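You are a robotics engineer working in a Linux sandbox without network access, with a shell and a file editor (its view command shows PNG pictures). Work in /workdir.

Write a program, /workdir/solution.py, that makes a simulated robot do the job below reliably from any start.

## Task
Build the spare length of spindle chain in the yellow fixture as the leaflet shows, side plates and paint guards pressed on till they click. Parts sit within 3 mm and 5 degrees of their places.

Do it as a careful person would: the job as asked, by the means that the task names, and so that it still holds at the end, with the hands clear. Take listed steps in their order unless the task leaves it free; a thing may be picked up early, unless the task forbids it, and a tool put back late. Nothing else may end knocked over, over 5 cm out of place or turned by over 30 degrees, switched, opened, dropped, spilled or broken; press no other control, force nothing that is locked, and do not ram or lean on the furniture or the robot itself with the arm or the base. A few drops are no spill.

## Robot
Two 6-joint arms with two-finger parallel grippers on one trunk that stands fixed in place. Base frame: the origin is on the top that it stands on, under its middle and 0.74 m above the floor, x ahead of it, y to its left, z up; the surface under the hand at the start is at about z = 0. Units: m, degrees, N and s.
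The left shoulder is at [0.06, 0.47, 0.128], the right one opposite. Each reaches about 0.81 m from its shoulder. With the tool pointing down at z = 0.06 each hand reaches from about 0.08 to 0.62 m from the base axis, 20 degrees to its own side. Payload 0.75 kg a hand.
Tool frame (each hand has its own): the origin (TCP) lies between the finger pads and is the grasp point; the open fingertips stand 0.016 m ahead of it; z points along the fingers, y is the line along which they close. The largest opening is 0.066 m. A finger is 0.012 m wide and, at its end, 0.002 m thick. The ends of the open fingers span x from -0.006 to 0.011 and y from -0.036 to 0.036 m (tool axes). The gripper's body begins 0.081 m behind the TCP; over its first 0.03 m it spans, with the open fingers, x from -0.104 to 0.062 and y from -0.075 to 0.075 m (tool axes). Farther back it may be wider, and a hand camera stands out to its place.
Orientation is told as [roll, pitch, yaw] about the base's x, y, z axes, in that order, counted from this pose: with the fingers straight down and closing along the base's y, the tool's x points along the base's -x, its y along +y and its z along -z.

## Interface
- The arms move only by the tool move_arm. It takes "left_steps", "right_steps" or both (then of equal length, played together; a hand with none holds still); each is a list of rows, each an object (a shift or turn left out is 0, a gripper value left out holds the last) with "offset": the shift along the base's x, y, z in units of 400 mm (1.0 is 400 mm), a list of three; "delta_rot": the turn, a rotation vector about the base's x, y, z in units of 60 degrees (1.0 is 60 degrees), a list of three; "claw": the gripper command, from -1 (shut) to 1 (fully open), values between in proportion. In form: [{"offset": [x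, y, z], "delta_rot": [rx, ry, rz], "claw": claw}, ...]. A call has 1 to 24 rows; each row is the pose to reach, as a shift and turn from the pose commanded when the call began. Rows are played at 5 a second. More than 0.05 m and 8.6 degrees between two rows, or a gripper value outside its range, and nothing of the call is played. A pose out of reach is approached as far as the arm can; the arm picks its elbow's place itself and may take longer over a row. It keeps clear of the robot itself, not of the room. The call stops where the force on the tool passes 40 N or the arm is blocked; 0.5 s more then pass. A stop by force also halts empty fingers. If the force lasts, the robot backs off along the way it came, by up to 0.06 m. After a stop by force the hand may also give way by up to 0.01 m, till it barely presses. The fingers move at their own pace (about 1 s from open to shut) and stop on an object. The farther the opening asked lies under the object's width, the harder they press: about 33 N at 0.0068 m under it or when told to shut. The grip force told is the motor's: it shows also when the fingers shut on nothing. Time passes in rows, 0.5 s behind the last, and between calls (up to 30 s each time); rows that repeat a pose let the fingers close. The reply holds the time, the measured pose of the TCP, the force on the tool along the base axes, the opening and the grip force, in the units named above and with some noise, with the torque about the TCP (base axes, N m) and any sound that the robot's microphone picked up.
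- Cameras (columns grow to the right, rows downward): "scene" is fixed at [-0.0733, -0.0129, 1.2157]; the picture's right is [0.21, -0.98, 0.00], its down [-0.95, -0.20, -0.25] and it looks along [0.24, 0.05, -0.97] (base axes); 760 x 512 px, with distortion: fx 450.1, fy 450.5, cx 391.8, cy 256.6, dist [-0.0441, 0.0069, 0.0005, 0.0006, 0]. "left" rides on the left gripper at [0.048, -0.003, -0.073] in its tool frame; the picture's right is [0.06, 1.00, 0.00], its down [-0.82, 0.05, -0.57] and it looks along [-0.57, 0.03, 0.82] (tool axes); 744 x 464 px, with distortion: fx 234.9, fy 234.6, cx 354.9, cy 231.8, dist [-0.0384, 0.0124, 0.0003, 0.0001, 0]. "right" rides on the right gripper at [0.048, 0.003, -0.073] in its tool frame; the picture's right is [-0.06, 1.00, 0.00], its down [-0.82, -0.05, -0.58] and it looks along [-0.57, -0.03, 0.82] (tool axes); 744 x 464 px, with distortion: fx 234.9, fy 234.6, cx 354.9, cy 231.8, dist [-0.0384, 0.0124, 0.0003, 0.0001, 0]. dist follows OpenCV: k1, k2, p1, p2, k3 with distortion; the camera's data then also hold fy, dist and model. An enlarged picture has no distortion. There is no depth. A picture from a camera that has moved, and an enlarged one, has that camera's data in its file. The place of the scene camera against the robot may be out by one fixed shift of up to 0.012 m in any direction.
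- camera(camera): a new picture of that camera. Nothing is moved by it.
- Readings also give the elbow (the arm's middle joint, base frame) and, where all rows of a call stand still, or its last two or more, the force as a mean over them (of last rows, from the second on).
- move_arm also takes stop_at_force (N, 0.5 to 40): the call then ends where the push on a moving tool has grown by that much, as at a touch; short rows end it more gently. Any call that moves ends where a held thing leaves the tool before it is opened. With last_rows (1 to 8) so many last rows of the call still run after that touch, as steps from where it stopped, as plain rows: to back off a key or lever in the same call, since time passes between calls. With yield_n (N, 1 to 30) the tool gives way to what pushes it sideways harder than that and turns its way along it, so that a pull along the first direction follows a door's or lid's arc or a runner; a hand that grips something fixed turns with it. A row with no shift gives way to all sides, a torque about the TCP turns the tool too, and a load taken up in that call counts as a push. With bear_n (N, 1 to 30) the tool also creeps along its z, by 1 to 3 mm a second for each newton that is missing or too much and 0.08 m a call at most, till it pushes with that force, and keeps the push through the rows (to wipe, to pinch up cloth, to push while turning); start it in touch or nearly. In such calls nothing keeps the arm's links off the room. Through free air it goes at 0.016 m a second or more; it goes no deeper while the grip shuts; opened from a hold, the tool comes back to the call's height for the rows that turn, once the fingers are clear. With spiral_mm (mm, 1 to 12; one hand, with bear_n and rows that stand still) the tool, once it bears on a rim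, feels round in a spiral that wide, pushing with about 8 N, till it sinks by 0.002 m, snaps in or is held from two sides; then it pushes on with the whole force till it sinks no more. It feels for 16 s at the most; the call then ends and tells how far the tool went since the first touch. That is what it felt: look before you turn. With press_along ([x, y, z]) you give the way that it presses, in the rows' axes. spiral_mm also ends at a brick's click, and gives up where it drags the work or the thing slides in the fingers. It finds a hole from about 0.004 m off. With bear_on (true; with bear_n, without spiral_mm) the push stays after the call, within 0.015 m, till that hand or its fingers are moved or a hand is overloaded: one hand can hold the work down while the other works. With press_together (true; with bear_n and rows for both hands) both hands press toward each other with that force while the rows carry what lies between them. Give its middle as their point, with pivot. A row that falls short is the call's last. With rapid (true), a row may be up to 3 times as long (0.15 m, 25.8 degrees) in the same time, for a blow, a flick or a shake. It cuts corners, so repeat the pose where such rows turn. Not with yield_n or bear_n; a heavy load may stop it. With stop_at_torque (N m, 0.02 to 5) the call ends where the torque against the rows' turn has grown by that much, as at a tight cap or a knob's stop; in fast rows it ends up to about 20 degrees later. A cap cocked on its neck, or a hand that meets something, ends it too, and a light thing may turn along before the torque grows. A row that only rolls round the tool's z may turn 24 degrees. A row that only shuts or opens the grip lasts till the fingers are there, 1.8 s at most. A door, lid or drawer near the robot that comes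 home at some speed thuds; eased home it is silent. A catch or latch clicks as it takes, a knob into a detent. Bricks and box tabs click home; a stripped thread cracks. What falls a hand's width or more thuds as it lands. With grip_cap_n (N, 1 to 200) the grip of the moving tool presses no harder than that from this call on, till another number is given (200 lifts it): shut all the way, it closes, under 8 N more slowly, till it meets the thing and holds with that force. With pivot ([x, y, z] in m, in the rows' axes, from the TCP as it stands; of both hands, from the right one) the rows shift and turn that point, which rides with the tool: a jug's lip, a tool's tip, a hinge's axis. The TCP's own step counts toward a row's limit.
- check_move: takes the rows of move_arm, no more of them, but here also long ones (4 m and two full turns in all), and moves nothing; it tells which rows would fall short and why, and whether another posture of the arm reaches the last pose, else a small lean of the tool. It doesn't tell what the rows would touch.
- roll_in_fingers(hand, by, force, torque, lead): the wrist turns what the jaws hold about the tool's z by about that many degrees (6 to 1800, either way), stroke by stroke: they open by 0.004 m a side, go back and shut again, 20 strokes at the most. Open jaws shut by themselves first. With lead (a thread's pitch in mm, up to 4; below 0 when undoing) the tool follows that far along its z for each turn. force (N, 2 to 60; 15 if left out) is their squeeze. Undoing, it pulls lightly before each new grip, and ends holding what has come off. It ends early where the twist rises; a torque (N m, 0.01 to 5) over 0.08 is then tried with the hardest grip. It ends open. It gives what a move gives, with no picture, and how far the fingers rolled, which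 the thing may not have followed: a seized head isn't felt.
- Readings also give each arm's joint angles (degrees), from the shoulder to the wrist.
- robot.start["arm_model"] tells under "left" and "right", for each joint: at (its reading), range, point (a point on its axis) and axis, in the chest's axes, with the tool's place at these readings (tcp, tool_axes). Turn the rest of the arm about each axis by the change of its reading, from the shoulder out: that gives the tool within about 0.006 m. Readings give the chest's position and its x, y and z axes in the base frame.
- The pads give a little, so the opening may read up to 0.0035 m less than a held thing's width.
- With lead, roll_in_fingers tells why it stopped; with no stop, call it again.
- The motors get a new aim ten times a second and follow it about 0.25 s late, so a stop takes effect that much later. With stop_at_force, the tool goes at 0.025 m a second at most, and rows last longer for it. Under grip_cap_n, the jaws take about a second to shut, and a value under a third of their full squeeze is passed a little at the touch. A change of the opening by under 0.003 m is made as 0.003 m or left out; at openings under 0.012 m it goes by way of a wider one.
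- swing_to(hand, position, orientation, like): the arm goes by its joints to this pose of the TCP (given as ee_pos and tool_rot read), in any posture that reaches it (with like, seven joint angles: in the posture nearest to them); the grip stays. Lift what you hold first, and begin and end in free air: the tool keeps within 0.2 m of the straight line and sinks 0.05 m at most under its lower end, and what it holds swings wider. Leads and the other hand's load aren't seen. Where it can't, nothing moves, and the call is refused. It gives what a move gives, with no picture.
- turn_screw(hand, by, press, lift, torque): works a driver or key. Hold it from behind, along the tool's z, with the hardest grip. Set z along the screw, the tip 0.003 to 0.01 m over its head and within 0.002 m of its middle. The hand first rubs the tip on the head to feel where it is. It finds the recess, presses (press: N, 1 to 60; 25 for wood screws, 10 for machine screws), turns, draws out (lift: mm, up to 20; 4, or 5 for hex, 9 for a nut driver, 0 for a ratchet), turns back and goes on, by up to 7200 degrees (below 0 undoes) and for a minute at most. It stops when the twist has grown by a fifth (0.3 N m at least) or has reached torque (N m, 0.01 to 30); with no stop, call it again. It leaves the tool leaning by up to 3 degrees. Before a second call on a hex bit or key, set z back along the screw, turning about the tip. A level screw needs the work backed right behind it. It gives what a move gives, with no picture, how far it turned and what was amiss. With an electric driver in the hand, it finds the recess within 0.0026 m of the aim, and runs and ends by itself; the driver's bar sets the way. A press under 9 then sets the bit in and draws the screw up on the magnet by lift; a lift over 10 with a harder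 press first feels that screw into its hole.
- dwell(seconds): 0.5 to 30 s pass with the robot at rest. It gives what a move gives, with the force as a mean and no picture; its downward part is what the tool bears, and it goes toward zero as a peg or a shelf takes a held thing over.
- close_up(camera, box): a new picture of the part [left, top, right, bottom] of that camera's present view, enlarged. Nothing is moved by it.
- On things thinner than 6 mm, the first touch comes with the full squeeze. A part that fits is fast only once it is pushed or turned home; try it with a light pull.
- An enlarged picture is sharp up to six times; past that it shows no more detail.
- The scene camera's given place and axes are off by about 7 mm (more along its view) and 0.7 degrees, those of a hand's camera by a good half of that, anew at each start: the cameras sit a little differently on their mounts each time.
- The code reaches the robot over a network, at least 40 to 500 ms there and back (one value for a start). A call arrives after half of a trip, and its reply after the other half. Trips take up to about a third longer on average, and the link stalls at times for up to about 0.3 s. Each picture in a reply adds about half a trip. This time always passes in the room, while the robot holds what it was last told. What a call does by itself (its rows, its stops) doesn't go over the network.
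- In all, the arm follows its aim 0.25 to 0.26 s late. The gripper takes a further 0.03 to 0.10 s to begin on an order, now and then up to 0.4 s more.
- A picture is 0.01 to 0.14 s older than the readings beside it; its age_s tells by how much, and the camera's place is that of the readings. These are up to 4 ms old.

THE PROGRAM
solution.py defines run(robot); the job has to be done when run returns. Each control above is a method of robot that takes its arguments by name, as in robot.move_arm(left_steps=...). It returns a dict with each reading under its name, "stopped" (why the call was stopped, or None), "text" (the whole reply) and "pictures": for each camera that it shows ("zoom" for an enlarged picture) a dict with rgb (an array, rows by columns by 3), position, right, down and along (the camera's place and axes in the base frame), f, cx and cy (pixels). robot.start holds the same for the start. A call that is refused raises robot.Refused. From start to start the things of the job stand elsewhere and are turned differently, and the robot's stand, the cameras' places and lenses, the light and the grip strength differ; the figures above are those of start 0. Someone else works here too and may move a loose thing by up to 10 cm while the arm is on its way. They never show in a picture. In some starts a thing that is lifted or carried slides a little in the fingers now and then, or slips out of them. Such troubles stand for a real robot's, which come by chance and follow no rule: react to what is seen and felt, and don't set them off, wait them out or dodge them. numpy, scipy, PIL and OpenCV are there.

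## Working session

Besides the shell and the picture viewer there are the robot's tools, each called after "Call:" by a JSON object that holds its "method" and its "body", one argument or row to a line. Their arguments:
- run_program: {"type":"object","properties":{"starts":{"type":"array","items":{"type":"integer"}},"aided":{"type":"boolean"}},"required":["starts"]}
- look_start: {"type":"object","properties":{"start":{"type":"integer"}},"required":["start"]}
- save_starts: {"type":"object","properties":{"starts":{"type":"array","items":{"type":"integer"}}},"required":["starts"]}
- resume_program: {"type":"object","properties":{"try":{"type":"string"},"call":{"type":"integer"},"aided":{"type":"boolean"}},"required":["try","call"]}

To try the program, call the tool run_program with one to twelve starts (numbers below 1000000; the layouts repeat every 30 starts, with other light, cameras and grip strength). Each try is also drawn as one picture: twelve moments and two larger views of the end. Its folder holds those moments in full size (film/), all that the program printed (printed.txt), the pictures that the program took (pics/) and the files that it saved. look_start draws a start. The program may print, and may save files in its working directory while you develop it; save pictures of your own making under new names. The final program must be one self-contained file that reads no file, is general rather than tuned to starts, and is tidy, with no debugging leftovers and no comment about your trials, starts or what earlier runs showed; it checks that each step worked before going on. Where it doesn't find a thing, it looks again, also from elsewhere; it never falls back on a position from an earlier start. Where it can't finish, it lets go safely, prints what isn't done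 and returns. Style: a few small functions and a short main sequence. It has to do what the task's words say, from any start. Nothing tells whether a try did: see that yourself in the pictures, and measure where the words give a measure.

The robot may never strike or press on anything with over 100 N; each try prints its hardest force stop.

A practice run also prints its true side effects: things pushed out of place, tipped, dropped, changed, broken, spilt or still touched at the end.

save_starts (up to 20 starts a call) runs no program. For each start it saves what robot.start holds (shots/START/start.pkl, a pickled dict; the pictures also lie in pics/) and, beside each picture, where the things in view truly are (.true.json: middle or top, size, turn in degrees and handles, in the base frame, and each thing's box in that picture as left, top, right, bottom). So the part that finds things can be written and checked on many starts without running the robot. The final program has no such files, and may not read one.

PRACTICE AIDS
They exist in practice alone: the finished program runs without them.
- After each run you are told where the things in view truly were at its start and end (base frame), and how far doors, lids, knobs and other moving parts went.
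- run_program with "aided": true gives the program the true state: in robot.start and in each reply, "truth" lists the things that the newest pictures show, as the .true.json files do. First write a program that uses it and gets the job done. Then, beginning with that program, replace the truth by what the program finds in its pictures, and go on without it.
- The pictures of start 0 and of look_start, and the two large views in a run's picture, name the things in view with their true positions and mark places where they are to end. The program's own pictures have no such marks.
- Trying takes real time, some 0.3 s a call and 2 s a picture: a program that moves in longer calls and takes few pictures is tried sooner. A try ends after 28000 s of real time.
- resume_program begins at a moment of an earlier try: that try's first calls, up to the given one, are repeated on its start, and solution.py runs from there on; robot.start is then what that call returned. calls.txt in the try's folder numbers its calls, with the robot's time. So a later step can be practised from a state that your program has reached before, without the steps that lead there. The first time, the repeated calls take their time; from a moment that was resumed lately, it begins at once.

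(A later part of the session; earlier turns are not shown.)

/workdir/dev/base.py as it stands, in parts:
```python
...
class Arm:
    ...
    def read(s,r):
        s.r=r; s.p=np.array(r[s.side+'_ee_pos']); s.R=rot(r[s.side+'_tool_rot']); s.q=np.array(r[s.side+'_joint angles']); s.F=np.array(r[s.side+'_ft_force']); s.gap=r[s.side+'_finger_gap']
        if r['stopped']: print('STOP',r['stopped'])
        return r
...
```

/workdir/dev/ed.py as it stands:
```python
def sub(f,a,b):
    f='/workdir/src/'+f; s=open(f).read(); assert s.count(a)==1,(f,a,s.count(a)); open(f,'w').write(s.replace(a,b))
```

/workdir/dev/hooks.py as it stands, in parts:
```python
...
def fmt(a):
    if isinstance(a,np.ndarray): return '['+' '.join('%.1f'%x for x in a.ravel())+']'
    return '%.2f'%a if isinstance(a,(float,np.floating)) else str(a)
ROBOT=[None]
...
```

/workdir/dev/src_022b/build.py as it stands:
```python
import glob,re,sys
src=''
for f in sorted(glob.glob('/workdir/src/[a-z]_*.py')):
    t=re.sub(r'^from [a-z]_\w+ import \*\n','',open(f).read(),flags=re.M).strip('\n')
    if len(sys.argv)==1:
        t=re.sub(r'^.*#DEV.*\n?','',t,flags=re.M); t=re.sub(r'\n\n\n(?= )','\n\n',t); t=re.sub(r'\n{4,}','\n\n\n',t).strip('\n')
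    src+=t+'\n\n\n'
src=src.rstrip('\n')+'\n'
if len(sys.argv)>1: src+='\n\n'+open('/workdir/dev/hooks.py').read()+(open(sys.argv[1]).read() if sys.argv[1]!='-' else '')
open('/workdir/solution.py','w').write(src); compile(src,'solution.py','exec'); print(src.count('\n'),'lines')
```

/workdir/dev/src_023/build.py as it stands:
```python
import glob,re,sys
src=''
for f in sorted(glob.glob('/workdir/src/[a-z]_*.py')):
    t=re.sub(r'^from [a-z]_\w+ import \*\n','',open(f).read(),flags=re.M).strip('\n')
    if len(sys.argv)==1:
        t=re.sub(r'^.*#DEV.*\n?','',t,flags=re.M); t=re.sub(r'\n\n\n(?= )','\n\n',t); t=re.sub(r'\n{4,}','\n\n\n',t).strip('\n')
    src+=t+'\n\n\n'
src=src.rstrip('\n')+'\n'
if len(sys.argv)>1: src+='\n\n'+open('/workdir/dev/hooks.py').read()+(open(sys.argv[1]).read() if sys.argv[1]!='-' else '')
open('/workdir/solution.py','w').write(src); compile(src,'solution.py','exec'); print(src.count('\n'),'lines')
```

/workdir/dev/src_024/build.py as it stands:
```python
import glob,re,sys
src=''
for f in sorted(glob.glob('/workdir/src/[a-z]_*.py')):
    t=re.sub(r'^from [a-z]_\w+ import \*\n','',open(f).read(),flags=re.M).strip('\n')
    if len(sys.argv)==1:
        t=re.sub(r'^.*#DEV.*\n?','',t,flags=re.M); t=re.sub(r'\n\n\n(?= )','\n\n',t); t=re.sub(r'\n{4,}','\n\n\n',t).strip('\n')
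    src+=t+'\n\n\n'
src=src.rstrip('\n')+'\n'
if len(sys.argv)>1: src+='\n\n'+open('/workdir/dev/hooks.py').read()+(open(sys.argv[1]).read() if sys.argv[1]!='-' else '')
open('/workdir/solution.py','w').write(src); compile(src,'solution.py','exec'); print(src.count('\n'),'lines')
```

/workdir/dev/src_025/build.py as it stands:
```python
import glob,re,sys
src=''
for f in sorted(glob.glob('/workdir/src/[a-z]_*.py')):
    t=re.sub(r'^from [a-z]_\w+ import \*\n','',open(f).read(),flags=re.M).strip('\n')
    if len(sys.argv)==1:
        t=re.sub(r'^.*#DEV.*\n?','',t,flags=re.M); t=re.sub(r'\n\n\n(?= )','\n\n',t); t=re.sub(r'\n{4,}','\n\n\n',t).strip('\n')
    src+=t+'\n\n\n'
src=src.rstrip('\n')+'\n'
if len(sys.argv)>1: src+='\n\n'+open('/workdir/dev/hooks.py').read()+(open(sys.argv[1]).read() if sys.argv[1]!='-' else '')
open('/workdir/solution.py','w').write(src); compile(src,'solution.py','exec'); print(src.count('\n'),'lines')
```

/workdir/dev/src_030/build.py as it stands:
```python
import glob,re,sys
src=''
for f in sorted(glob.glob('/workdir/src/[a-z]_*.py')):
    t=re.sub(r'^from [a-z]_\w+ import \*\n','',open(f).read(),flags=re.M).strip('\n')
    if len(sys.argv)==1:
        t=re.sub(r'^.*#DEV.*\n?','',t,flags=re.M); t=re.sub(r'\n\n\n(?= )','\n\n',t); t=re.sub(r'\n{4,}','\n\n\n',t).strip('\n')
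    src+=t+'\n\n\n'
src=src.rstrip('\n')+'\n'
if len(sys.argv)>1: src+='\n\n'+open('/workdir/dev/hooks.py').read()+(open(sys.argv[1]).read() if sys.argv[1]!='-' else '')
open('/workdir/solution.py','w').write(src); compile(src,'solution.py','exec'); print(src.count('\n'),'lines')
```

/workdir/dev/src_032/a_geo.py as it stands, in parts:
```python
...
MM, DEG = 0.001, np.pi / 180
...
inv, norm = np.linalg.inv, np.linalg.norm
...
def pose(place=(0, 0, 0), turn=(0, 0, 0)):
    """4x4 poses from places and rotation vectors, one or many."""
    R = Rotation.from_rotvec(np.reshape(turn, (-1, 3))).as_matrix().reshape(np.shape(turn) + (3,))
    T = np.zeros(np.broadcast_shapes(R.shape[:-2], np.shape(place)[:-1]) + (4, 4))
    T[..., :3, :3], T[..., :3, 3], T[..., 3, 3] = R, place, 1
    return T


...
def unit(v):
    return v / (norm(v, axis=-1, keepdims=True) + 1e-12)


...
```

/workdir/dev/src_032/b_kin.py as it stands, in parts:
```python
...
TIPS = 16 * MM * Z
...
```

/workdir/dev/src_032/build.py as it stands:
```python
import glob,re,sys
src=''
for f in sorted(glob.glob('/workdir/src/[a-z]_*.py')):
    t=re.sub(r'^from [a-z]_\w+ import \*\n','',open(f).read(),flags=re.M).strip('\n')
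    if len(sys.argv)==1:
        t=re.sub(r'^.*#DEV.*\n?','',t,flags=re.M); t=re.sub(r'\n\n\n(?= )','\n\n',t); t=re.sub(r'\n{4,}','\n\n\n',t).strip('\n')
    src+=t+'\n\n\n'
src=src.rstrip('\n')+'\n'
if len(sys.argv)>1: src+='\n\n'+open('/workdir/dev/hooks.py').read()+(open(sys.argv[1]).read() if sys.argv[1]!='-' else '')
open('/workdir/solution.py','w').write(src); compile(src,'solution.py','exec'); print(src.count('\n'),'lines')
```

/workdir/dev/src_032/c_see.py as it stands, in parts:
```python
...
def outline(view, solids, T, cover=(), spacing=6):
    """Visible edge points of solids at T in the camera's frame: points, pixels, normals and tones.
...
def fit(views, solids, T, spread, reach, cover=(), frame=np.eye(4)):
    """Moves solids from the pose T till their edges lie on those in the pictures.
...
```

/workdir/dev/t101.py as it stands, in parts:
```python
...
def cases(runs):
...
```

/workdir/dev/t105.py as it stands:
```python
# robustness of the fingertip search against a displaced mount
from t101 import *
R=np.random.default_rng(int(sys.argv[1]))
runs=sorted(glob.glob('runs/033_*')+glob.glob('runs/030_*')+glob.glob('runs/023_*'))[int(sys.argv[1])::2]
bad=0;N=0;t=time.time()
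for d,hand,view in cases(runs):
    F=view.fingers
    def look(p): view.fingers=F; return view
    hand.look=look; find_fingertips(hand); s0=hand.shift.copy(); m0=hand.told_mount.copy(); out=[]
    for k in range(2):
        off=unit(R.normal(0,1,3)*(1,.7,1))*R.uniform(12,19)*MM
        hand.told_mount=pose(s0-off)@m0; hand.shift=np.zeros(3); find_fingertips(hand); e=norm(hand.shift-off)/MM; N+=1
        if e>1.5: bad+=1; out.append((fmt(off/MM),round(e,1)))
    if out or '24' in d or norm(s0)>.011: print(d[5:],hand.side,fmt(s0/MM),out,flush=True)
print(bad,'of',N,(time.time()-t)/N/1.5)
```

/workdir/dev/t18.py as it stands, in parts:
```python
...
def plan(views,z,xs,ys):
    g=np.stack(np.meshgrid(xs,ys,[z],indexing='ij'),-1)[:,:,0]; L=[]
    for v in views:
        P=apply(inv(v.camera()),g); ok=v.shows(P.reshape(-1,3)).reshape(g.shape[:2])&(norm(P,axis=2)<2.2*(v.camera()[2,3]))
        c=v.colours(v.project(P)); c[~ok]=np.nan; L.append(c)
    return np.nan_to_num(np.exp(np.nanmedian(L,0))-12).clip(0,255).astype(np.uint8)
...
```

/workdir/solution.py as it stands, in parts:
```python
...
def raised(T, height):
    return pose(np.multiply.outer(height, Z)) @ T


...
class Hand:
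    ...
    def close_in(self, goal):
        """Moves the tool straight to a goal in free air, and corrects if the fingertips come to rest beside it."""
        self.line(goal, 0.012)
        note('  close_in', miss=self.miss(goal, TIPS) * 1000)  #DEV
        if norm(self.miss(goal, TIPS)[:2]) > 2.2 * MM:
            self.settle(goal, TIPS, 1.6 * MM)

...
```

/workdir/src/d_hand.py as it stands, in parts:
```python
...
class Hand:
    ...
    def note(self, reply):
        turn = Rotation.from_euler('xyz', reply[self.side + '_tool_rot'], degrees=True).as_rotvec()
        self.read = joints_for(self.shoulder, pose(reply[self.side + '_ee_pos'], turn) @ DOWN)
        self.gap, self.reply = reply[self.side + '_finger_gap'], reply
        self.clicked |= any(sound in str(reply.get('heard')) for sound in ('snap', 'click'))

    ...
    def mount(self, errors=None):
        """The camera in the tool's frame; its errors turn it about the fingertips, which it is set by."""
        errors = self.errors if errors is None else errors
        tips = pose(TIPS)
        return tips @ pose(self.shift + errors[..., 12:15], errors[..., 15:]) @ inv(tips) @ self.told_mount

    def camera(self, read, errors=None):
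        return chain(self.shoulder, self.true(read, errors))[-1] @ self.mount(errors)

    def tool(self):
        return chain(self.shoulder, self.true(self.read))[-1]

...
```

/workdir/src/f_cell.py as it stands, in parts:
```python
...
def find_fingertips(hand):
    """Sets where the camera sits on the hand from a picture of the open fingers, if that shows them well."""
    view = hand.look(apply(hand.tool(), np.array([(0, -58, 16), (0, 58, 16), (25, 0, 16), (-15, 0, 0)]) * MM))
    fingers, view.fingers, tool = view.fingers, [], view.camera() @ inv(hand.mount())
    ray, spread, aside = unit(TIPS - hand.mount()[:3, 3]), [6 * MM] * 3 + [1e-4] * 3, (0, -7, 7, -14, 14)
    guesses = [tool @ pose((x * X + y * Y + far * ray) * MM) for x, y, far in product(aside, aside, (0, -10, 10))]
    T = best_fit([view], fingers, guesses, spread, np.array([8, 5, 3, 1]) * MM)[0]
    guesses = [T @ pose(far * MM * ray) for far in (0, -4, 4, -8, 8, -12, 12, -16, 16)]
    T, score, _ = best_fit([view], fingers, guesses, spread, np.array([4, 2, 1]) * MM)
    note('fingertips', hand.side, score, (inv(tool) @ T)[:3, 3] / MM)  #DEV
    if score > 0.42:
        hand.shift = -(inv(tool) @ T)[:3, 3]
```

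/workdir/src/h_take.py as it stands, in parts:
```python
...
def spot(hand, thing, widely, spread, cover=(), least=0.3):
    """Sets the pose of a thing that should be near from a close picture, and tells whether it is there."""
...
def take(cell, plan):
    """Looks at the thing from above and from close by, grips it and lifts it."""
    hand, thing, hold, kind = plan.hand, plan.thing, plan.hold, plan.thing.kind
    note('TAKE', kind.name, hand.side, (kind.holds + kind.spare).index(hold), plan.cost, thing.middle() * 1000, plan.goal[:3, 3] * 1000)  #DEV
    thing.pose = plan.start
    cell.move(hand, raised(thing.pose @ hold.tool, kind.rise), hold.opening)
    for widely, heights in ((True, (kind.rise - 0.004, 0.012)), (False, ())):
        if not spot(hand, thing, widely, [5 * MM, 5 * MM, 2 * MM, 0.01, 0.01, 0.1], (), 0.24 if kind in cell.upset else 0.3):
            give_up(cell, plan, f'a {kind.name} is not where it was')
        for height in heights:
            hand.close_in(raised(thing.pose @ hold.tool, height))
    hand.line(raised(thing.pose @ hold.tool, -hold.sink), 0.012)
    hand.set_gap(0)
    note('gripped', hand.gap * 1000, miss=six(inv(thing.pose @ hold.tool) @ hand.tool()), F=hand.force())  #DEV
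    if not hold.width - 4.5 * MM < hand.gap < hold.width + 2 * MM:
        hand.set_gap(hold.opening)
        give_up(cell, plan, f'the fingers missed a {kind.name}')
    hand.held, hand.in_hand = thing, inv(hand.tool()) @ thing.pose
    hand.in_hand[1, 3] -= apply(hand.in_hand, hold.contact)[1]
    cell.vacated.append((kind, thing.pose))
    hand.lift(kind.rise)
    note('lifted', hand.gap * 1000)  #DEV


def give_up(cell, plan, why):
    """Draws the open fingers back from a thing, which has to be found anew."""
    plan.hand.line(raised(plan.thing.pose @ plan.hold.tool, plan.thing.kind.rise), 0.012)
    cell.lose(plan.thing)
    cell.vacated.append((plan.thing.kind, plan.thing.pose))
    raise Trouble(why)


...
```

View /workdir/pics/m.png

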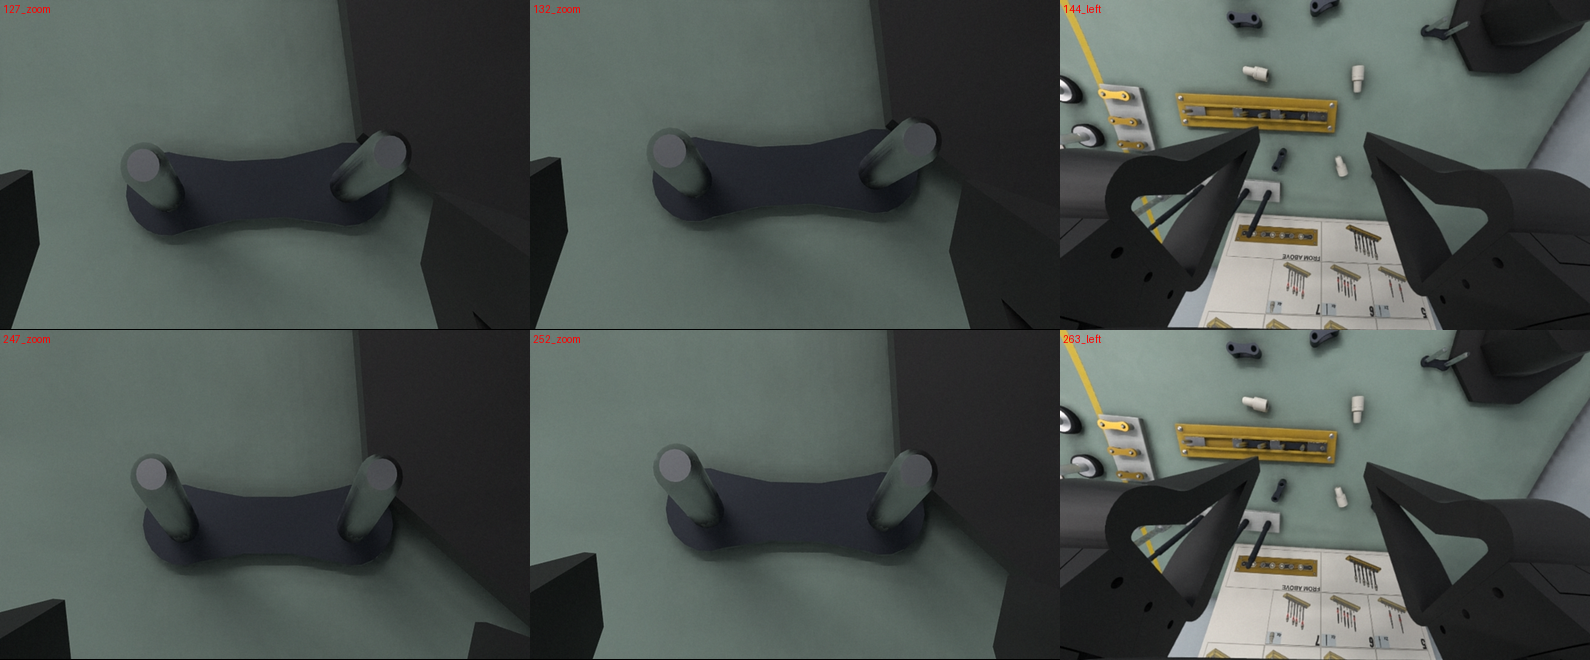

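```bash
cd /workdir && cat > dev/t106.py <<'EOF'
from t101 import *
C={('030_start164','right'):(3.8,-.9,-14.9),('030_start166','right'):(15,4.2,10),('030_start168','right'):(3.3,-3.1,-18.3),('023_start71','right'):(1,3.4,-17.5),('023_start77','left'):(7.6,1.3,-16)}
for d,hand,view in cases(['runs/'+k[0] for k in C]):
    if (d[5:],hand.side) not in C: continue
    F=view.fingers
    def look(p): view.fingers=F; return view
    hand.look=look; find_fingertips(hand); s0=hand.shift.copy(); off=np.array(C[d[5:],hand.side])*MM
    hand.told_mount=pose(s0-off)@hand.told_mount; hand.shift=np.zeros(3); tool=view.camera()@inv(hand.mount())
    ray, spread, aside = unit(TIPS - hand.mount()[:3, 3]), [6 * MM] * 3 + [1e-4] * 3, (0, -7, 7, -14, 14)
    fs=[fit([view],F,tool @ pose((x * X + y * Y + far * ray) * MM),spread,np.array([8,5,3,1])*MM) for x, y, far in product(aside, aside, (0, -10, 10))]
    print(d[5:],'true',-off/MM,'true score %.2f'%fit([view],F,tool@pose(-off),spread,np.array([3,1])*MM)[1])
    for T,s,_ in sorted(fs,key=lambda f:-f[1])[:4]: print('    %.2f'%s,fmt((inv(tool)@T)[:3,3]/MM),len(outline(view,F,inv(view.camera())@T)[1]))
EOF
python3 dev/t106.py
```

```text
030_start164 true [-3.8  0.9 14.9] true score 0.53
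    0.54 [6.0 8.8 -8.5] 103
    0.52 [5.9 8.7 -8.4] 104
    0.52 [-3.8 0.9 14.8] 148
    0.52 [-3.8 0.9 14.8] 147
030_start166 true [-15.   -4.2 -10. ] true score 0.70
    0.35 [-12.7 -4.1 4.2] 133
    0.35 [-12.7 -4.1 4.3] 132
    0.35 [-12.7 -4.1 4.3] 132
    0.34 [-12.7 -4.1 4.2] 133
030_start168 true [-3.3  3.1 18.3] true score 0.66
    0.75 [18.5 -12.7 -23.9] 133
    0.75 [7.1 12.2 -9.8] 84
    0.73 [6.9 12.0 -9.2] 83
    0.68 [9.6 -6.2 -6.7] 97
023_start71 true [-1.  -3.4 17.5] true score 0.56
    0.58 [8.5 5.2 -9.2] 85
    0.58 [8.2 4.9 -8.4] 89
    0.55 [-1.0 -3.4 17.5] 146
    0.55 [-1.0 -3.4 17.5] 146
023_start77 true [-7.6 -1.3 16. ] true score 0.71
    0.73 [-0.1 -8.4 -4.6] 90
    0.71 [0.2 -8.7 -5.4] 80
    0.71 [-7.6 -1.3 16.0] 152
    0.71 [-7.6 -1.3 16.0] 152
```

```bash
cd /workdir && python3 - <<'EOF'
import sys; sys.path.insert(0,'dev')
from ed import sub
s=open('src/f_cell.py').read(); a=s.index('    ray, spread, aside = unit(TIPS'); b=s.index("    note('fingertips'")
s=s[:a]+'''    ray, aside = unit(TIPS - hand.mount()[:3, 3]), np.array([0, -7, 7, -14, 14]) * MM

    def merit(found):
        """A fit counts less if it leaves much of the fingers out of the picture, or lies far off."""
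        shown = len(outline(view, fingers, inv(view.camera()) @ found[0])[0])
        return found[1] * min(shown, 135) * np.exp(-norm((found[0] - tool)[:3, 3] / 0.05) ** 2)

    def best(guesses, reach):
        return max((fit([view], fingers, T, [6 * MM] * 3 + [1e-4] * 3, np.array(reach) * MM) for T in guesses), key=merit)

    T, _, _ = best([tool @ pose(shift) for shift in product(aside, aside, (0, -0.011, 0.011))], (8, 5, 3, 1))
    T, score, _ = best([T @ pose(far * MM * ray) for far in range(-16, 17, 4)], (4, 2, 1))
'''+s[b:]
open('src/f_cell.py','w').write(s)
s=open('dev/t105.py').read()
s=s.replace("if out or '24' in d or norm(s0)>.011:","old=[l for l in open(d+'/notes.txt') if 'fingertips '+hand.side in l][0]; old=np.array(old[old.index('[')+1:old.index(']')].split(),float)\n    if out or norm(old+s0/MM)>.8:").replace("fmt(s0/MM),out","fmt(-s0/MM),'old',old,out")
open('dev/t105.py','w').write(s)
EOF
python3 src/build.py - && (timeout 500 python3 dev/t105.py 0 > /tmp/a0.txt 2>&1 &); sleep 2; timeout 500 python3 dev/t105.py 1 > /tmp/a1.txt 2>&1; sleep 8; cat /tmp/a0.txt /tmp/a1.txt
```

```text
1891 lines
0 of 52 1.8603119727892754
033_start24 left [-2.6 1.8 14.8] old [ 0.3 -0.8  3. ] []
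0 of 52 1.8292741500414333
```

```bash
cd /workdir && cat > dev/x15.py <<'EOF'
class Enough(Exception): pass
_adv=advance
def advance(cell,step):
    if ROBOT[0].n>195: raise Enough
    return _adv(cell,step)
EOF
python3 src/build.py dev/x15.py
```

```text
1896 lines
```

Call:
{"method": "run_program", "body": {
  "starts": [24,60],
  "aided": true
}}

```text
start 24: the program ran to its end; ended at 412 s after 202 calls; force stops 0; side effects: none; picture: runs/034_start24/film.png
truly, at the start (base frame, m): pin link middle [0.096, 0.217, 0.023], turned -17.0 degrees; pin link middle [0.149, 0.166, 0.023], turned -170.0 degrees; pin link middle [0.21, 0.35, 0.023], turned 35.0 degrees; roller link middle [0.412, 0.306, 0.009], turned 137.0 degrees; roller link middle [0.413, 0.2, 0.009], turned -47.0 degrees; roller link middle [0.327, 0.268, 0.009], turned 69.0 degrees; roller link middle [0.118, 0.272, 0.009], turned -161.0 degrees; black spindle middle [0.435, 0.089, 0.077], turned 93.0 degrees; silver spindle middle [0.446, -0.11, 0.089], turned 93.0 degrees; black spindle middle [0.438, 0.039, 0.077], turned 93.0 degrees; black spindle middle [0.441, -0.011, 0.077], turned 93.0 degrees; silver spindle middle [0.449, -0.16, 0.089], turned 93.0 degrees; black spindle middle [0.444, -0.061, 0.077], turned 93.0 degrees; side plate middle [0.133, -0.162, 0.022], turned -100.0 degrees; side plate middle [0.178, -0.17, 0.022], turned -100.0 degrees; side plate middle [0.223, -0.178, 0.022], turned -100.0 degrees
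truly, at the end (base frame, m): pin link middle [0.258, 0.161, 0.035], turned 91.0 degrees; pin link middle [0.258, 0.09, 0.035], turned -90.0 degrees; pin link middle [0.258, 0.02, 0.035], turned -90.0 degrees; roller link middle [0.258, 0.056, 0.024], turned 90.0 degrees; roller link middle [0.258, 0.126, 0.024], turned -90.0 degrees; roller link middle [0.258, 0.196, 0.024], turned 90.0 degrees; roller link middle [0.258, -0.015, 0.024], turned 91.0 degrees; black spindle middle [0.435, 0.089, 0.077], turned 93.0 degrees; silver spindle middle [0.446, -0.11, 0.089], turned 93.0 degrees; black spindle middle [0.438, 0.039, 0.077], turned 93.0 degrees; black spindle middle [0.441, -0.011, 0.077], turned 93.0 degrees; silver spindle middle [0.449, -0.16, 0.089], turned 93.0 degrees; black spindle middle [0.444, -0.061, 0.077], turned 93.0 degrees; side plate middle [0.133, -0.162, 0.022], turned -100.0 degrees; side plate middle [0.258, 0.02, 0.036], turned -90.0 degrees; side plate middle [0.223, -0.178, 0.022], turned -100.0 degrees
CRASH Enough()

start 60: the program ran to its end; ended at 392 s after 205 calls; force stops 0; side effects: none; picture: runs/034_start60/film.png
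truly, at the start (base frame, m): pin link middle [0.056, 0.164, 0.023], turned -39.0 degrees; pin link middle [0.365, 0.145, 0.023], turned -176.0 degrees; pin link middle [0.122, 0.191, 0.023], turned -75.0 degrees; roller link middle [0.33, 0.03, 0.009], turned -71.0 degrees; roller link middle [0.318, 0.327, 0.009], turned -17.0 degrees; roller link middle [0.339, 0.222, 0.009], turned -78.0 degrees; roller link middle [0.541, -0.021, 0.009], turned -106.0 degrees; black spindle middle [0.444, 0.11, 0.077], turned 88.0 degrees; silver spindle middle [0.437, -0.09, 0.089], turned 88.0 degrees; black spindle middle [0.443, 0.06, 0.077], turned 88.0 degrees; black spindle middle [0.441, 0.01, 0.077], turned 88.0 degrees; silver spindle middle [0.436, -0.14, 0.089], turned 88.0 degrees; black spindle middle [0.439, -0.04, 0.077], turned 88.0 degrees; side plate middle [0.23, -0.137, 0.022], turned -77.0 degrees; side plate middle [0.274, -0.127, 0.022], turned -77.0 degrees; side plate middle [0.319, -0.117, 0.022], turned -77.0 degrees
truly, at the end (base frame, m): pin link middle [0.258, 0.09, 0.035], turned 91.0 degrees; pin link middle [0.258, 0.02, 0.035], turned -92.0 degrees; pin link middle [0.258, 0.16, 0.035], turned -90.0 degrees; roller link middle [0.258, 0.195, 0.024], turned -90.0 degrees; roller link middle [0.259, 0.056, 0.024], turned -90.0 degrees; roller link middle [0.258, 0.125, 0.024], turned -90.0 degrees; roller link middle [0.108, -0.133, 0.009], turned 175.0 degrees; black spindle middle [0.444, 0.11, 0.077], turned 88.0 degrees; silver spindle middle [0.437, -0.09, 0.089], turned 88.0 degrees; black spindle middle [0.443, 0.06, 0.077], turned 88.0 degrees; black spindle middle [0.441, 0.01, 0.077], turned 88.0 degrees; silver spindle middle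 [0.436, -0.14, 0.089], turned 88.0 degrees; black spindle middle [0.439, -0.04, 0.077], turned 88.0 degrees; side plate middle [0.23, -0.137, 0.022], turned -77.0 degrees; side plate middle [0.274, -0.127, 0.022], turned -77.0 degrees; side plate middle [0.319, -0.117, 0.022], turned -77.0 degrees
CRASH Enough()
```

```bash
cd /workdir; for s in 24 60; do echo == $s; grep -E "close_in|gripped|HEMMED|TROUBLE|RETRY|fingertips" -A0 runs/034_start$s/notes.txt | grep -v "^--" | sed -E 's/^([0-9]+) [0-9]+s +/\1 /; s/close_in miss=/c/; s/(gripped [0-9.]+ miss=\[[^ ]+ [^ ]+ [^ ]+) [^]]*\]/\1]/' | tr '\n' ' '; echo; done; grep -A3 "close_in" runs/034_start*/notes.txt | grep settle | cut -c1-100 | head -20
```

```text
== 24
5 fingertips left 0.70 [-2.6 1.8 14.8] 19 fingertips right 0.70 [3.5 5.6 -0.5] 31 c[0.8 0.8 -0.2] 32 c[0.9 0.8 0.4] 35 gripped 40.70 miss=[0.4 -0.5 0.1] F=[-0.2 0.2 2.4] 53 c[-0.1 -0.2 -0.3] 54 c[-0.4 0.1 0.1] 57 gripped 40.70 miss=[0.5 -0.2 1.0] F=[0.1 0.2 8.1] 74 c[0.9 0.9 -0.1] 75 c[0.2 0.6 -0.2] 78 gripped 40.70 miss=[-0.6 0.8 0.2] F=[-0.3 0.7 7.3] 97 c[0.1 0.8 1.1] 98 c[0.1 0.1 1.2] 101 gripped 10.40 miss=[0.3 0.5 -0.3] F=[1.0 0.0 6.5] 117 c[-0.4 0.1 -0.7] 118 c[0.3 0.3 0.3] 121 gripped 10.40 miss=[0.2 0.1 -0.4] F=[0.7 0.3 5.0] 137 c[0.0 -0.8 0.2] 138 c[0.2 0.3 -0.5] 141 gripped 10.40 miss=[0.1 0.7 0.3] F=[-0.2 -1.0 7.4] 157 c[-0.7 -0.8 0.2] 158 c[-0.5 0.1 -0.4] 161 gripped 49.70 miss=[0.8 -0.0 0.7] F=[-0.9 -1.0 4.9] 181 c[0.7 0.4 -1.0] 182 c[-0.4 0.3 -1.0] 185 gripped 10.40 miss=[-0.6 0.3 1.7] F=[0.4 0.3 5.0] 
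== 60
5 fingertips left 0.79 [-1.7 1.4 1.8] 19 fingertips right 0.56 [-6.1 -1.1 5.8] 31 c[-0.7 0.0 1.3] 32 c[-0.7 0.1 0.4] 35 gripped 40.70 miss=[1.3 -0.3 0.8] F=[-0.3 -0.2 3.7] 61 c[-0.4 -0.7 -0.1] 62 c[1.1 -0.4 -0.5] 65 gripped 40.70 miss=[-0.5 -0.6 1.0] F=[0.5 0.2 3.8] 89 c[-0.1 -0.7 0.7] 90 c[-0.7 -1.1 0.5] 93 gripped 40.70 miss=[-0.6 -0.7 -0.1] F=[-0.7 0.0 1.9] 108 RETRY 129 c[0.2 -1.3 0.8] 130 c[-0.1 -1.0 0.2] 133 gripped 10.40 miss=[-0.8 0.6 0.6] F=[0.7 -1.3 3.9] 149 c[0.4 0.2 -1.3] 150 c[0.1 0.3 0.5] 153 gripped 10.40 miss=[-0.8 0.4 0.4] F=[1.6 0.0 5.8] 169 c[1.0 0.1 0.7] 170 c[1.3 0.7 2.2] 173 gripped 10.40 miss=[-0.1 -0.0 -0.8] F=[-0.5 1.6 3.3] 191 c[-2.6 -2.1 1.2] 194 c[-0.5 -0.9 0.8] 197 gripped 14.00 miss=[1.2 0.2 -0.8] F=[-0.8 0.2 0.5] 
runs/034_start60/notes.txt-192 361s   settle miss=[-2.6 -0.4 0.8] q=[1.4 -6.2 9.3 -1.7 -1.6 -4.0]
runs/034_start60/notes.txt-193 363s   settle miss=[-1.2 0.1 0.6] q=[1.0 -2.9 3.8 -1.5 -0.8 -3.1]
```

```bash
cd /workdir && python3 - <<'EOF'
import sys; sys.path.insert(0,'dev')
from ed import sub
sub('h_take.py','''    for widely, heights in ((True, (kind.rise - 0.004, 0.012)), (False, ())):
        if not spot(hand, thing, widely, [5 * MM, 5 * MM, 2 * MM, 0.01, 0.01, 0.1], (), 0.24 if kind in cell.upset else 0.3):
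            give_up(cell, plan, f'a {kind.name} is not where it was')
        for height in heights:
            hand.close_in(raised(thing.pose @ hold.tool, height))
''','''    make_sure(cell, plan, widely=True)
    for above in (kind.rise - 0.004, 0.012):
        hand.close_in(raised(thing.pose @ hold.tool, above))
    make_sure(cell, plan, widely=False)
''')
sub('h_take.py','''def give_up(cell, plan, why):''','''def make_sure(cell, plan, widely):
    """Looks at the thing that is to be taken, and gives it up if it is not there."""
    kind = plan.thing.kind
    if not spot(plan.hand, plan.thing, widely, [5 * MM, 5 * MM, 2 * MM, 0.01, 0.01, 0.1], (), 0.24 if kind in cell.upset else 0.3):
        give_up(cell, plan, f'a {kind.name} is not where it was')


def give_up(cell, plan, why):''')
EOF
python3 src/build.py && python3 /tmp/static.py && diff dev/solution_032.py solution.py; cp -r src dev/src_035; cp solution.py dev/solution_035.py; timeout 500 python3 dev/mock.py 42 0 0.05 2>&1 | tail -5
```

```text
1774 lines
unused ['run']
undefined set()
["            print('Trying again:', trouble)", "    print('Not done: ' + ', '.join(undone) if undone else 'The chain is built.')"]
681a682,687
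>     def close_in(self, goal):
>         """Moves the tool straight to a goal in free air, and corrects if the fingertips come to rest beside it."""
>         self.line(goal, 0.012)
>         if norm(self.miss(goal, TIPS)[:2]) > 2.2 * MM:
>             self.settle(goal, TIPS, 1.6 * MM)
> 
966,967c972,983
<     guesses = [tool @ pose((x * MM, y * MM, 0)) for x, y in product((0, -7, 7, -14, 14), repeat=2)]
<     T, score, _ = best_fit([view], fingers, guesses, [4 * MM] * 3 + [1e-4] * 3, np.array([8, 5, 3, 1]) * MM)
---
>     ray, aside = unit(TIPS - hand.mount()[:3, 3]), np.array([0, -7, 7, -14, 14]) * MM
> 
>     def merit(found):
>         """A fit counts less if it leaves much of the fingers out of the picture, or lies far off."""
>         shown = len(outline(view, fingers, inv(view.camera()) @ found[0])[0])
>         return found[1] * min(shown, 135) * np.exp(-norm((found[0] - tool)[:3, 3] / 0.05) ** 2)
> 
>     def best(guesses, reach):
>         return max((fit([view], fingers, T, [6 * MM] * 3 + [1e-4] * 3, np.array(reach) * MM) for T in guesses), key=merit)
> 
>     T, _, _ = best([tool @ pose(shift) for shift in product(aside, aside, (0, -0.011, 0.011))], (8, 5, 3, 1))
>     T, score, _ = best([T @ pose(far * MM * ray) for far in range(-16, 17, 4)], (4, 2, 1))
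1328,1332c1344,1348
<     for widely, heights in ((True, (kind.rise - 0.004, 0.012)), (False, (-hold.sink,))):
<         if not spot(hand, thing, widely, [5 * MM, 5 * MM, 2 * MM, 0.01, 0.01, 0.1], (), 0.24 if kind in cell.upset else 0.3):
<             give_up(cell, plan, f'a {kind.name} is not where it was')
<         for height in heights:
<             hand.line(raised(thing.pose @ hold.tool, height), 0.012)
---
>     make_sure(cell, plan, widely=True)
>     for above in (kind.rise - 0.004, 0.012):
>         hand.close_in(raised(thing.pose @ hold.tool, above))
>     make_sure(cell, plan, widely=False)
>     hand.line(raised(thing.pose @ hold.tool, -hold.sink), 0.012)
1342a1359,1365
> def make_sure(cell, plan, widely):
>     """Looks at the thing that is to be taken, and gives it up if it is not there."""
>     kind = plan.thing.kind
>     if not spot(plan.hand, plan.thing, widely, [5 * MM, 5 * MM, 2 * MM, 0.01, 0.01, 0.1], (), 0.24 if kind in cell.upset else 0.3):
>         give_up(cell, plan, f'a {kind.name} is not where it was')
> 
> 
1352c1375,1376
<     thing, hand.held = hand.held, None
---
>     """Opens the fingers and lifts them clear; where something hems them in, they ease off and open higher up."""
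>     thing, hand.held, gap = hand.held, None, min(hand.gap + 9 * MM, OPEN)
1354c1378,1382
<     hand.set_gap(hand.gap + 9 * MM)
---
>     hand.set_gap(gap)
>     if hand.gap < gap - 5 * MM:
>         hand.set_gap(max(hand.gap, 12 * MM))
>         hand.lift(8 * MM, 0.004)
>         hand.set_gap(gap)
Trying again: a black spindle is not where it was
MOCK moved paint guard
Trying again: a paint guard is not where it was
The chain is built.
mock 42 seated 20 snapped 7 sim 991s real 312s
```

```bash
cd /workdir && wc -l solution.py && cmp solution.py dev/solution_035.py && echo same
```

```text
1774 solution.py
same
```

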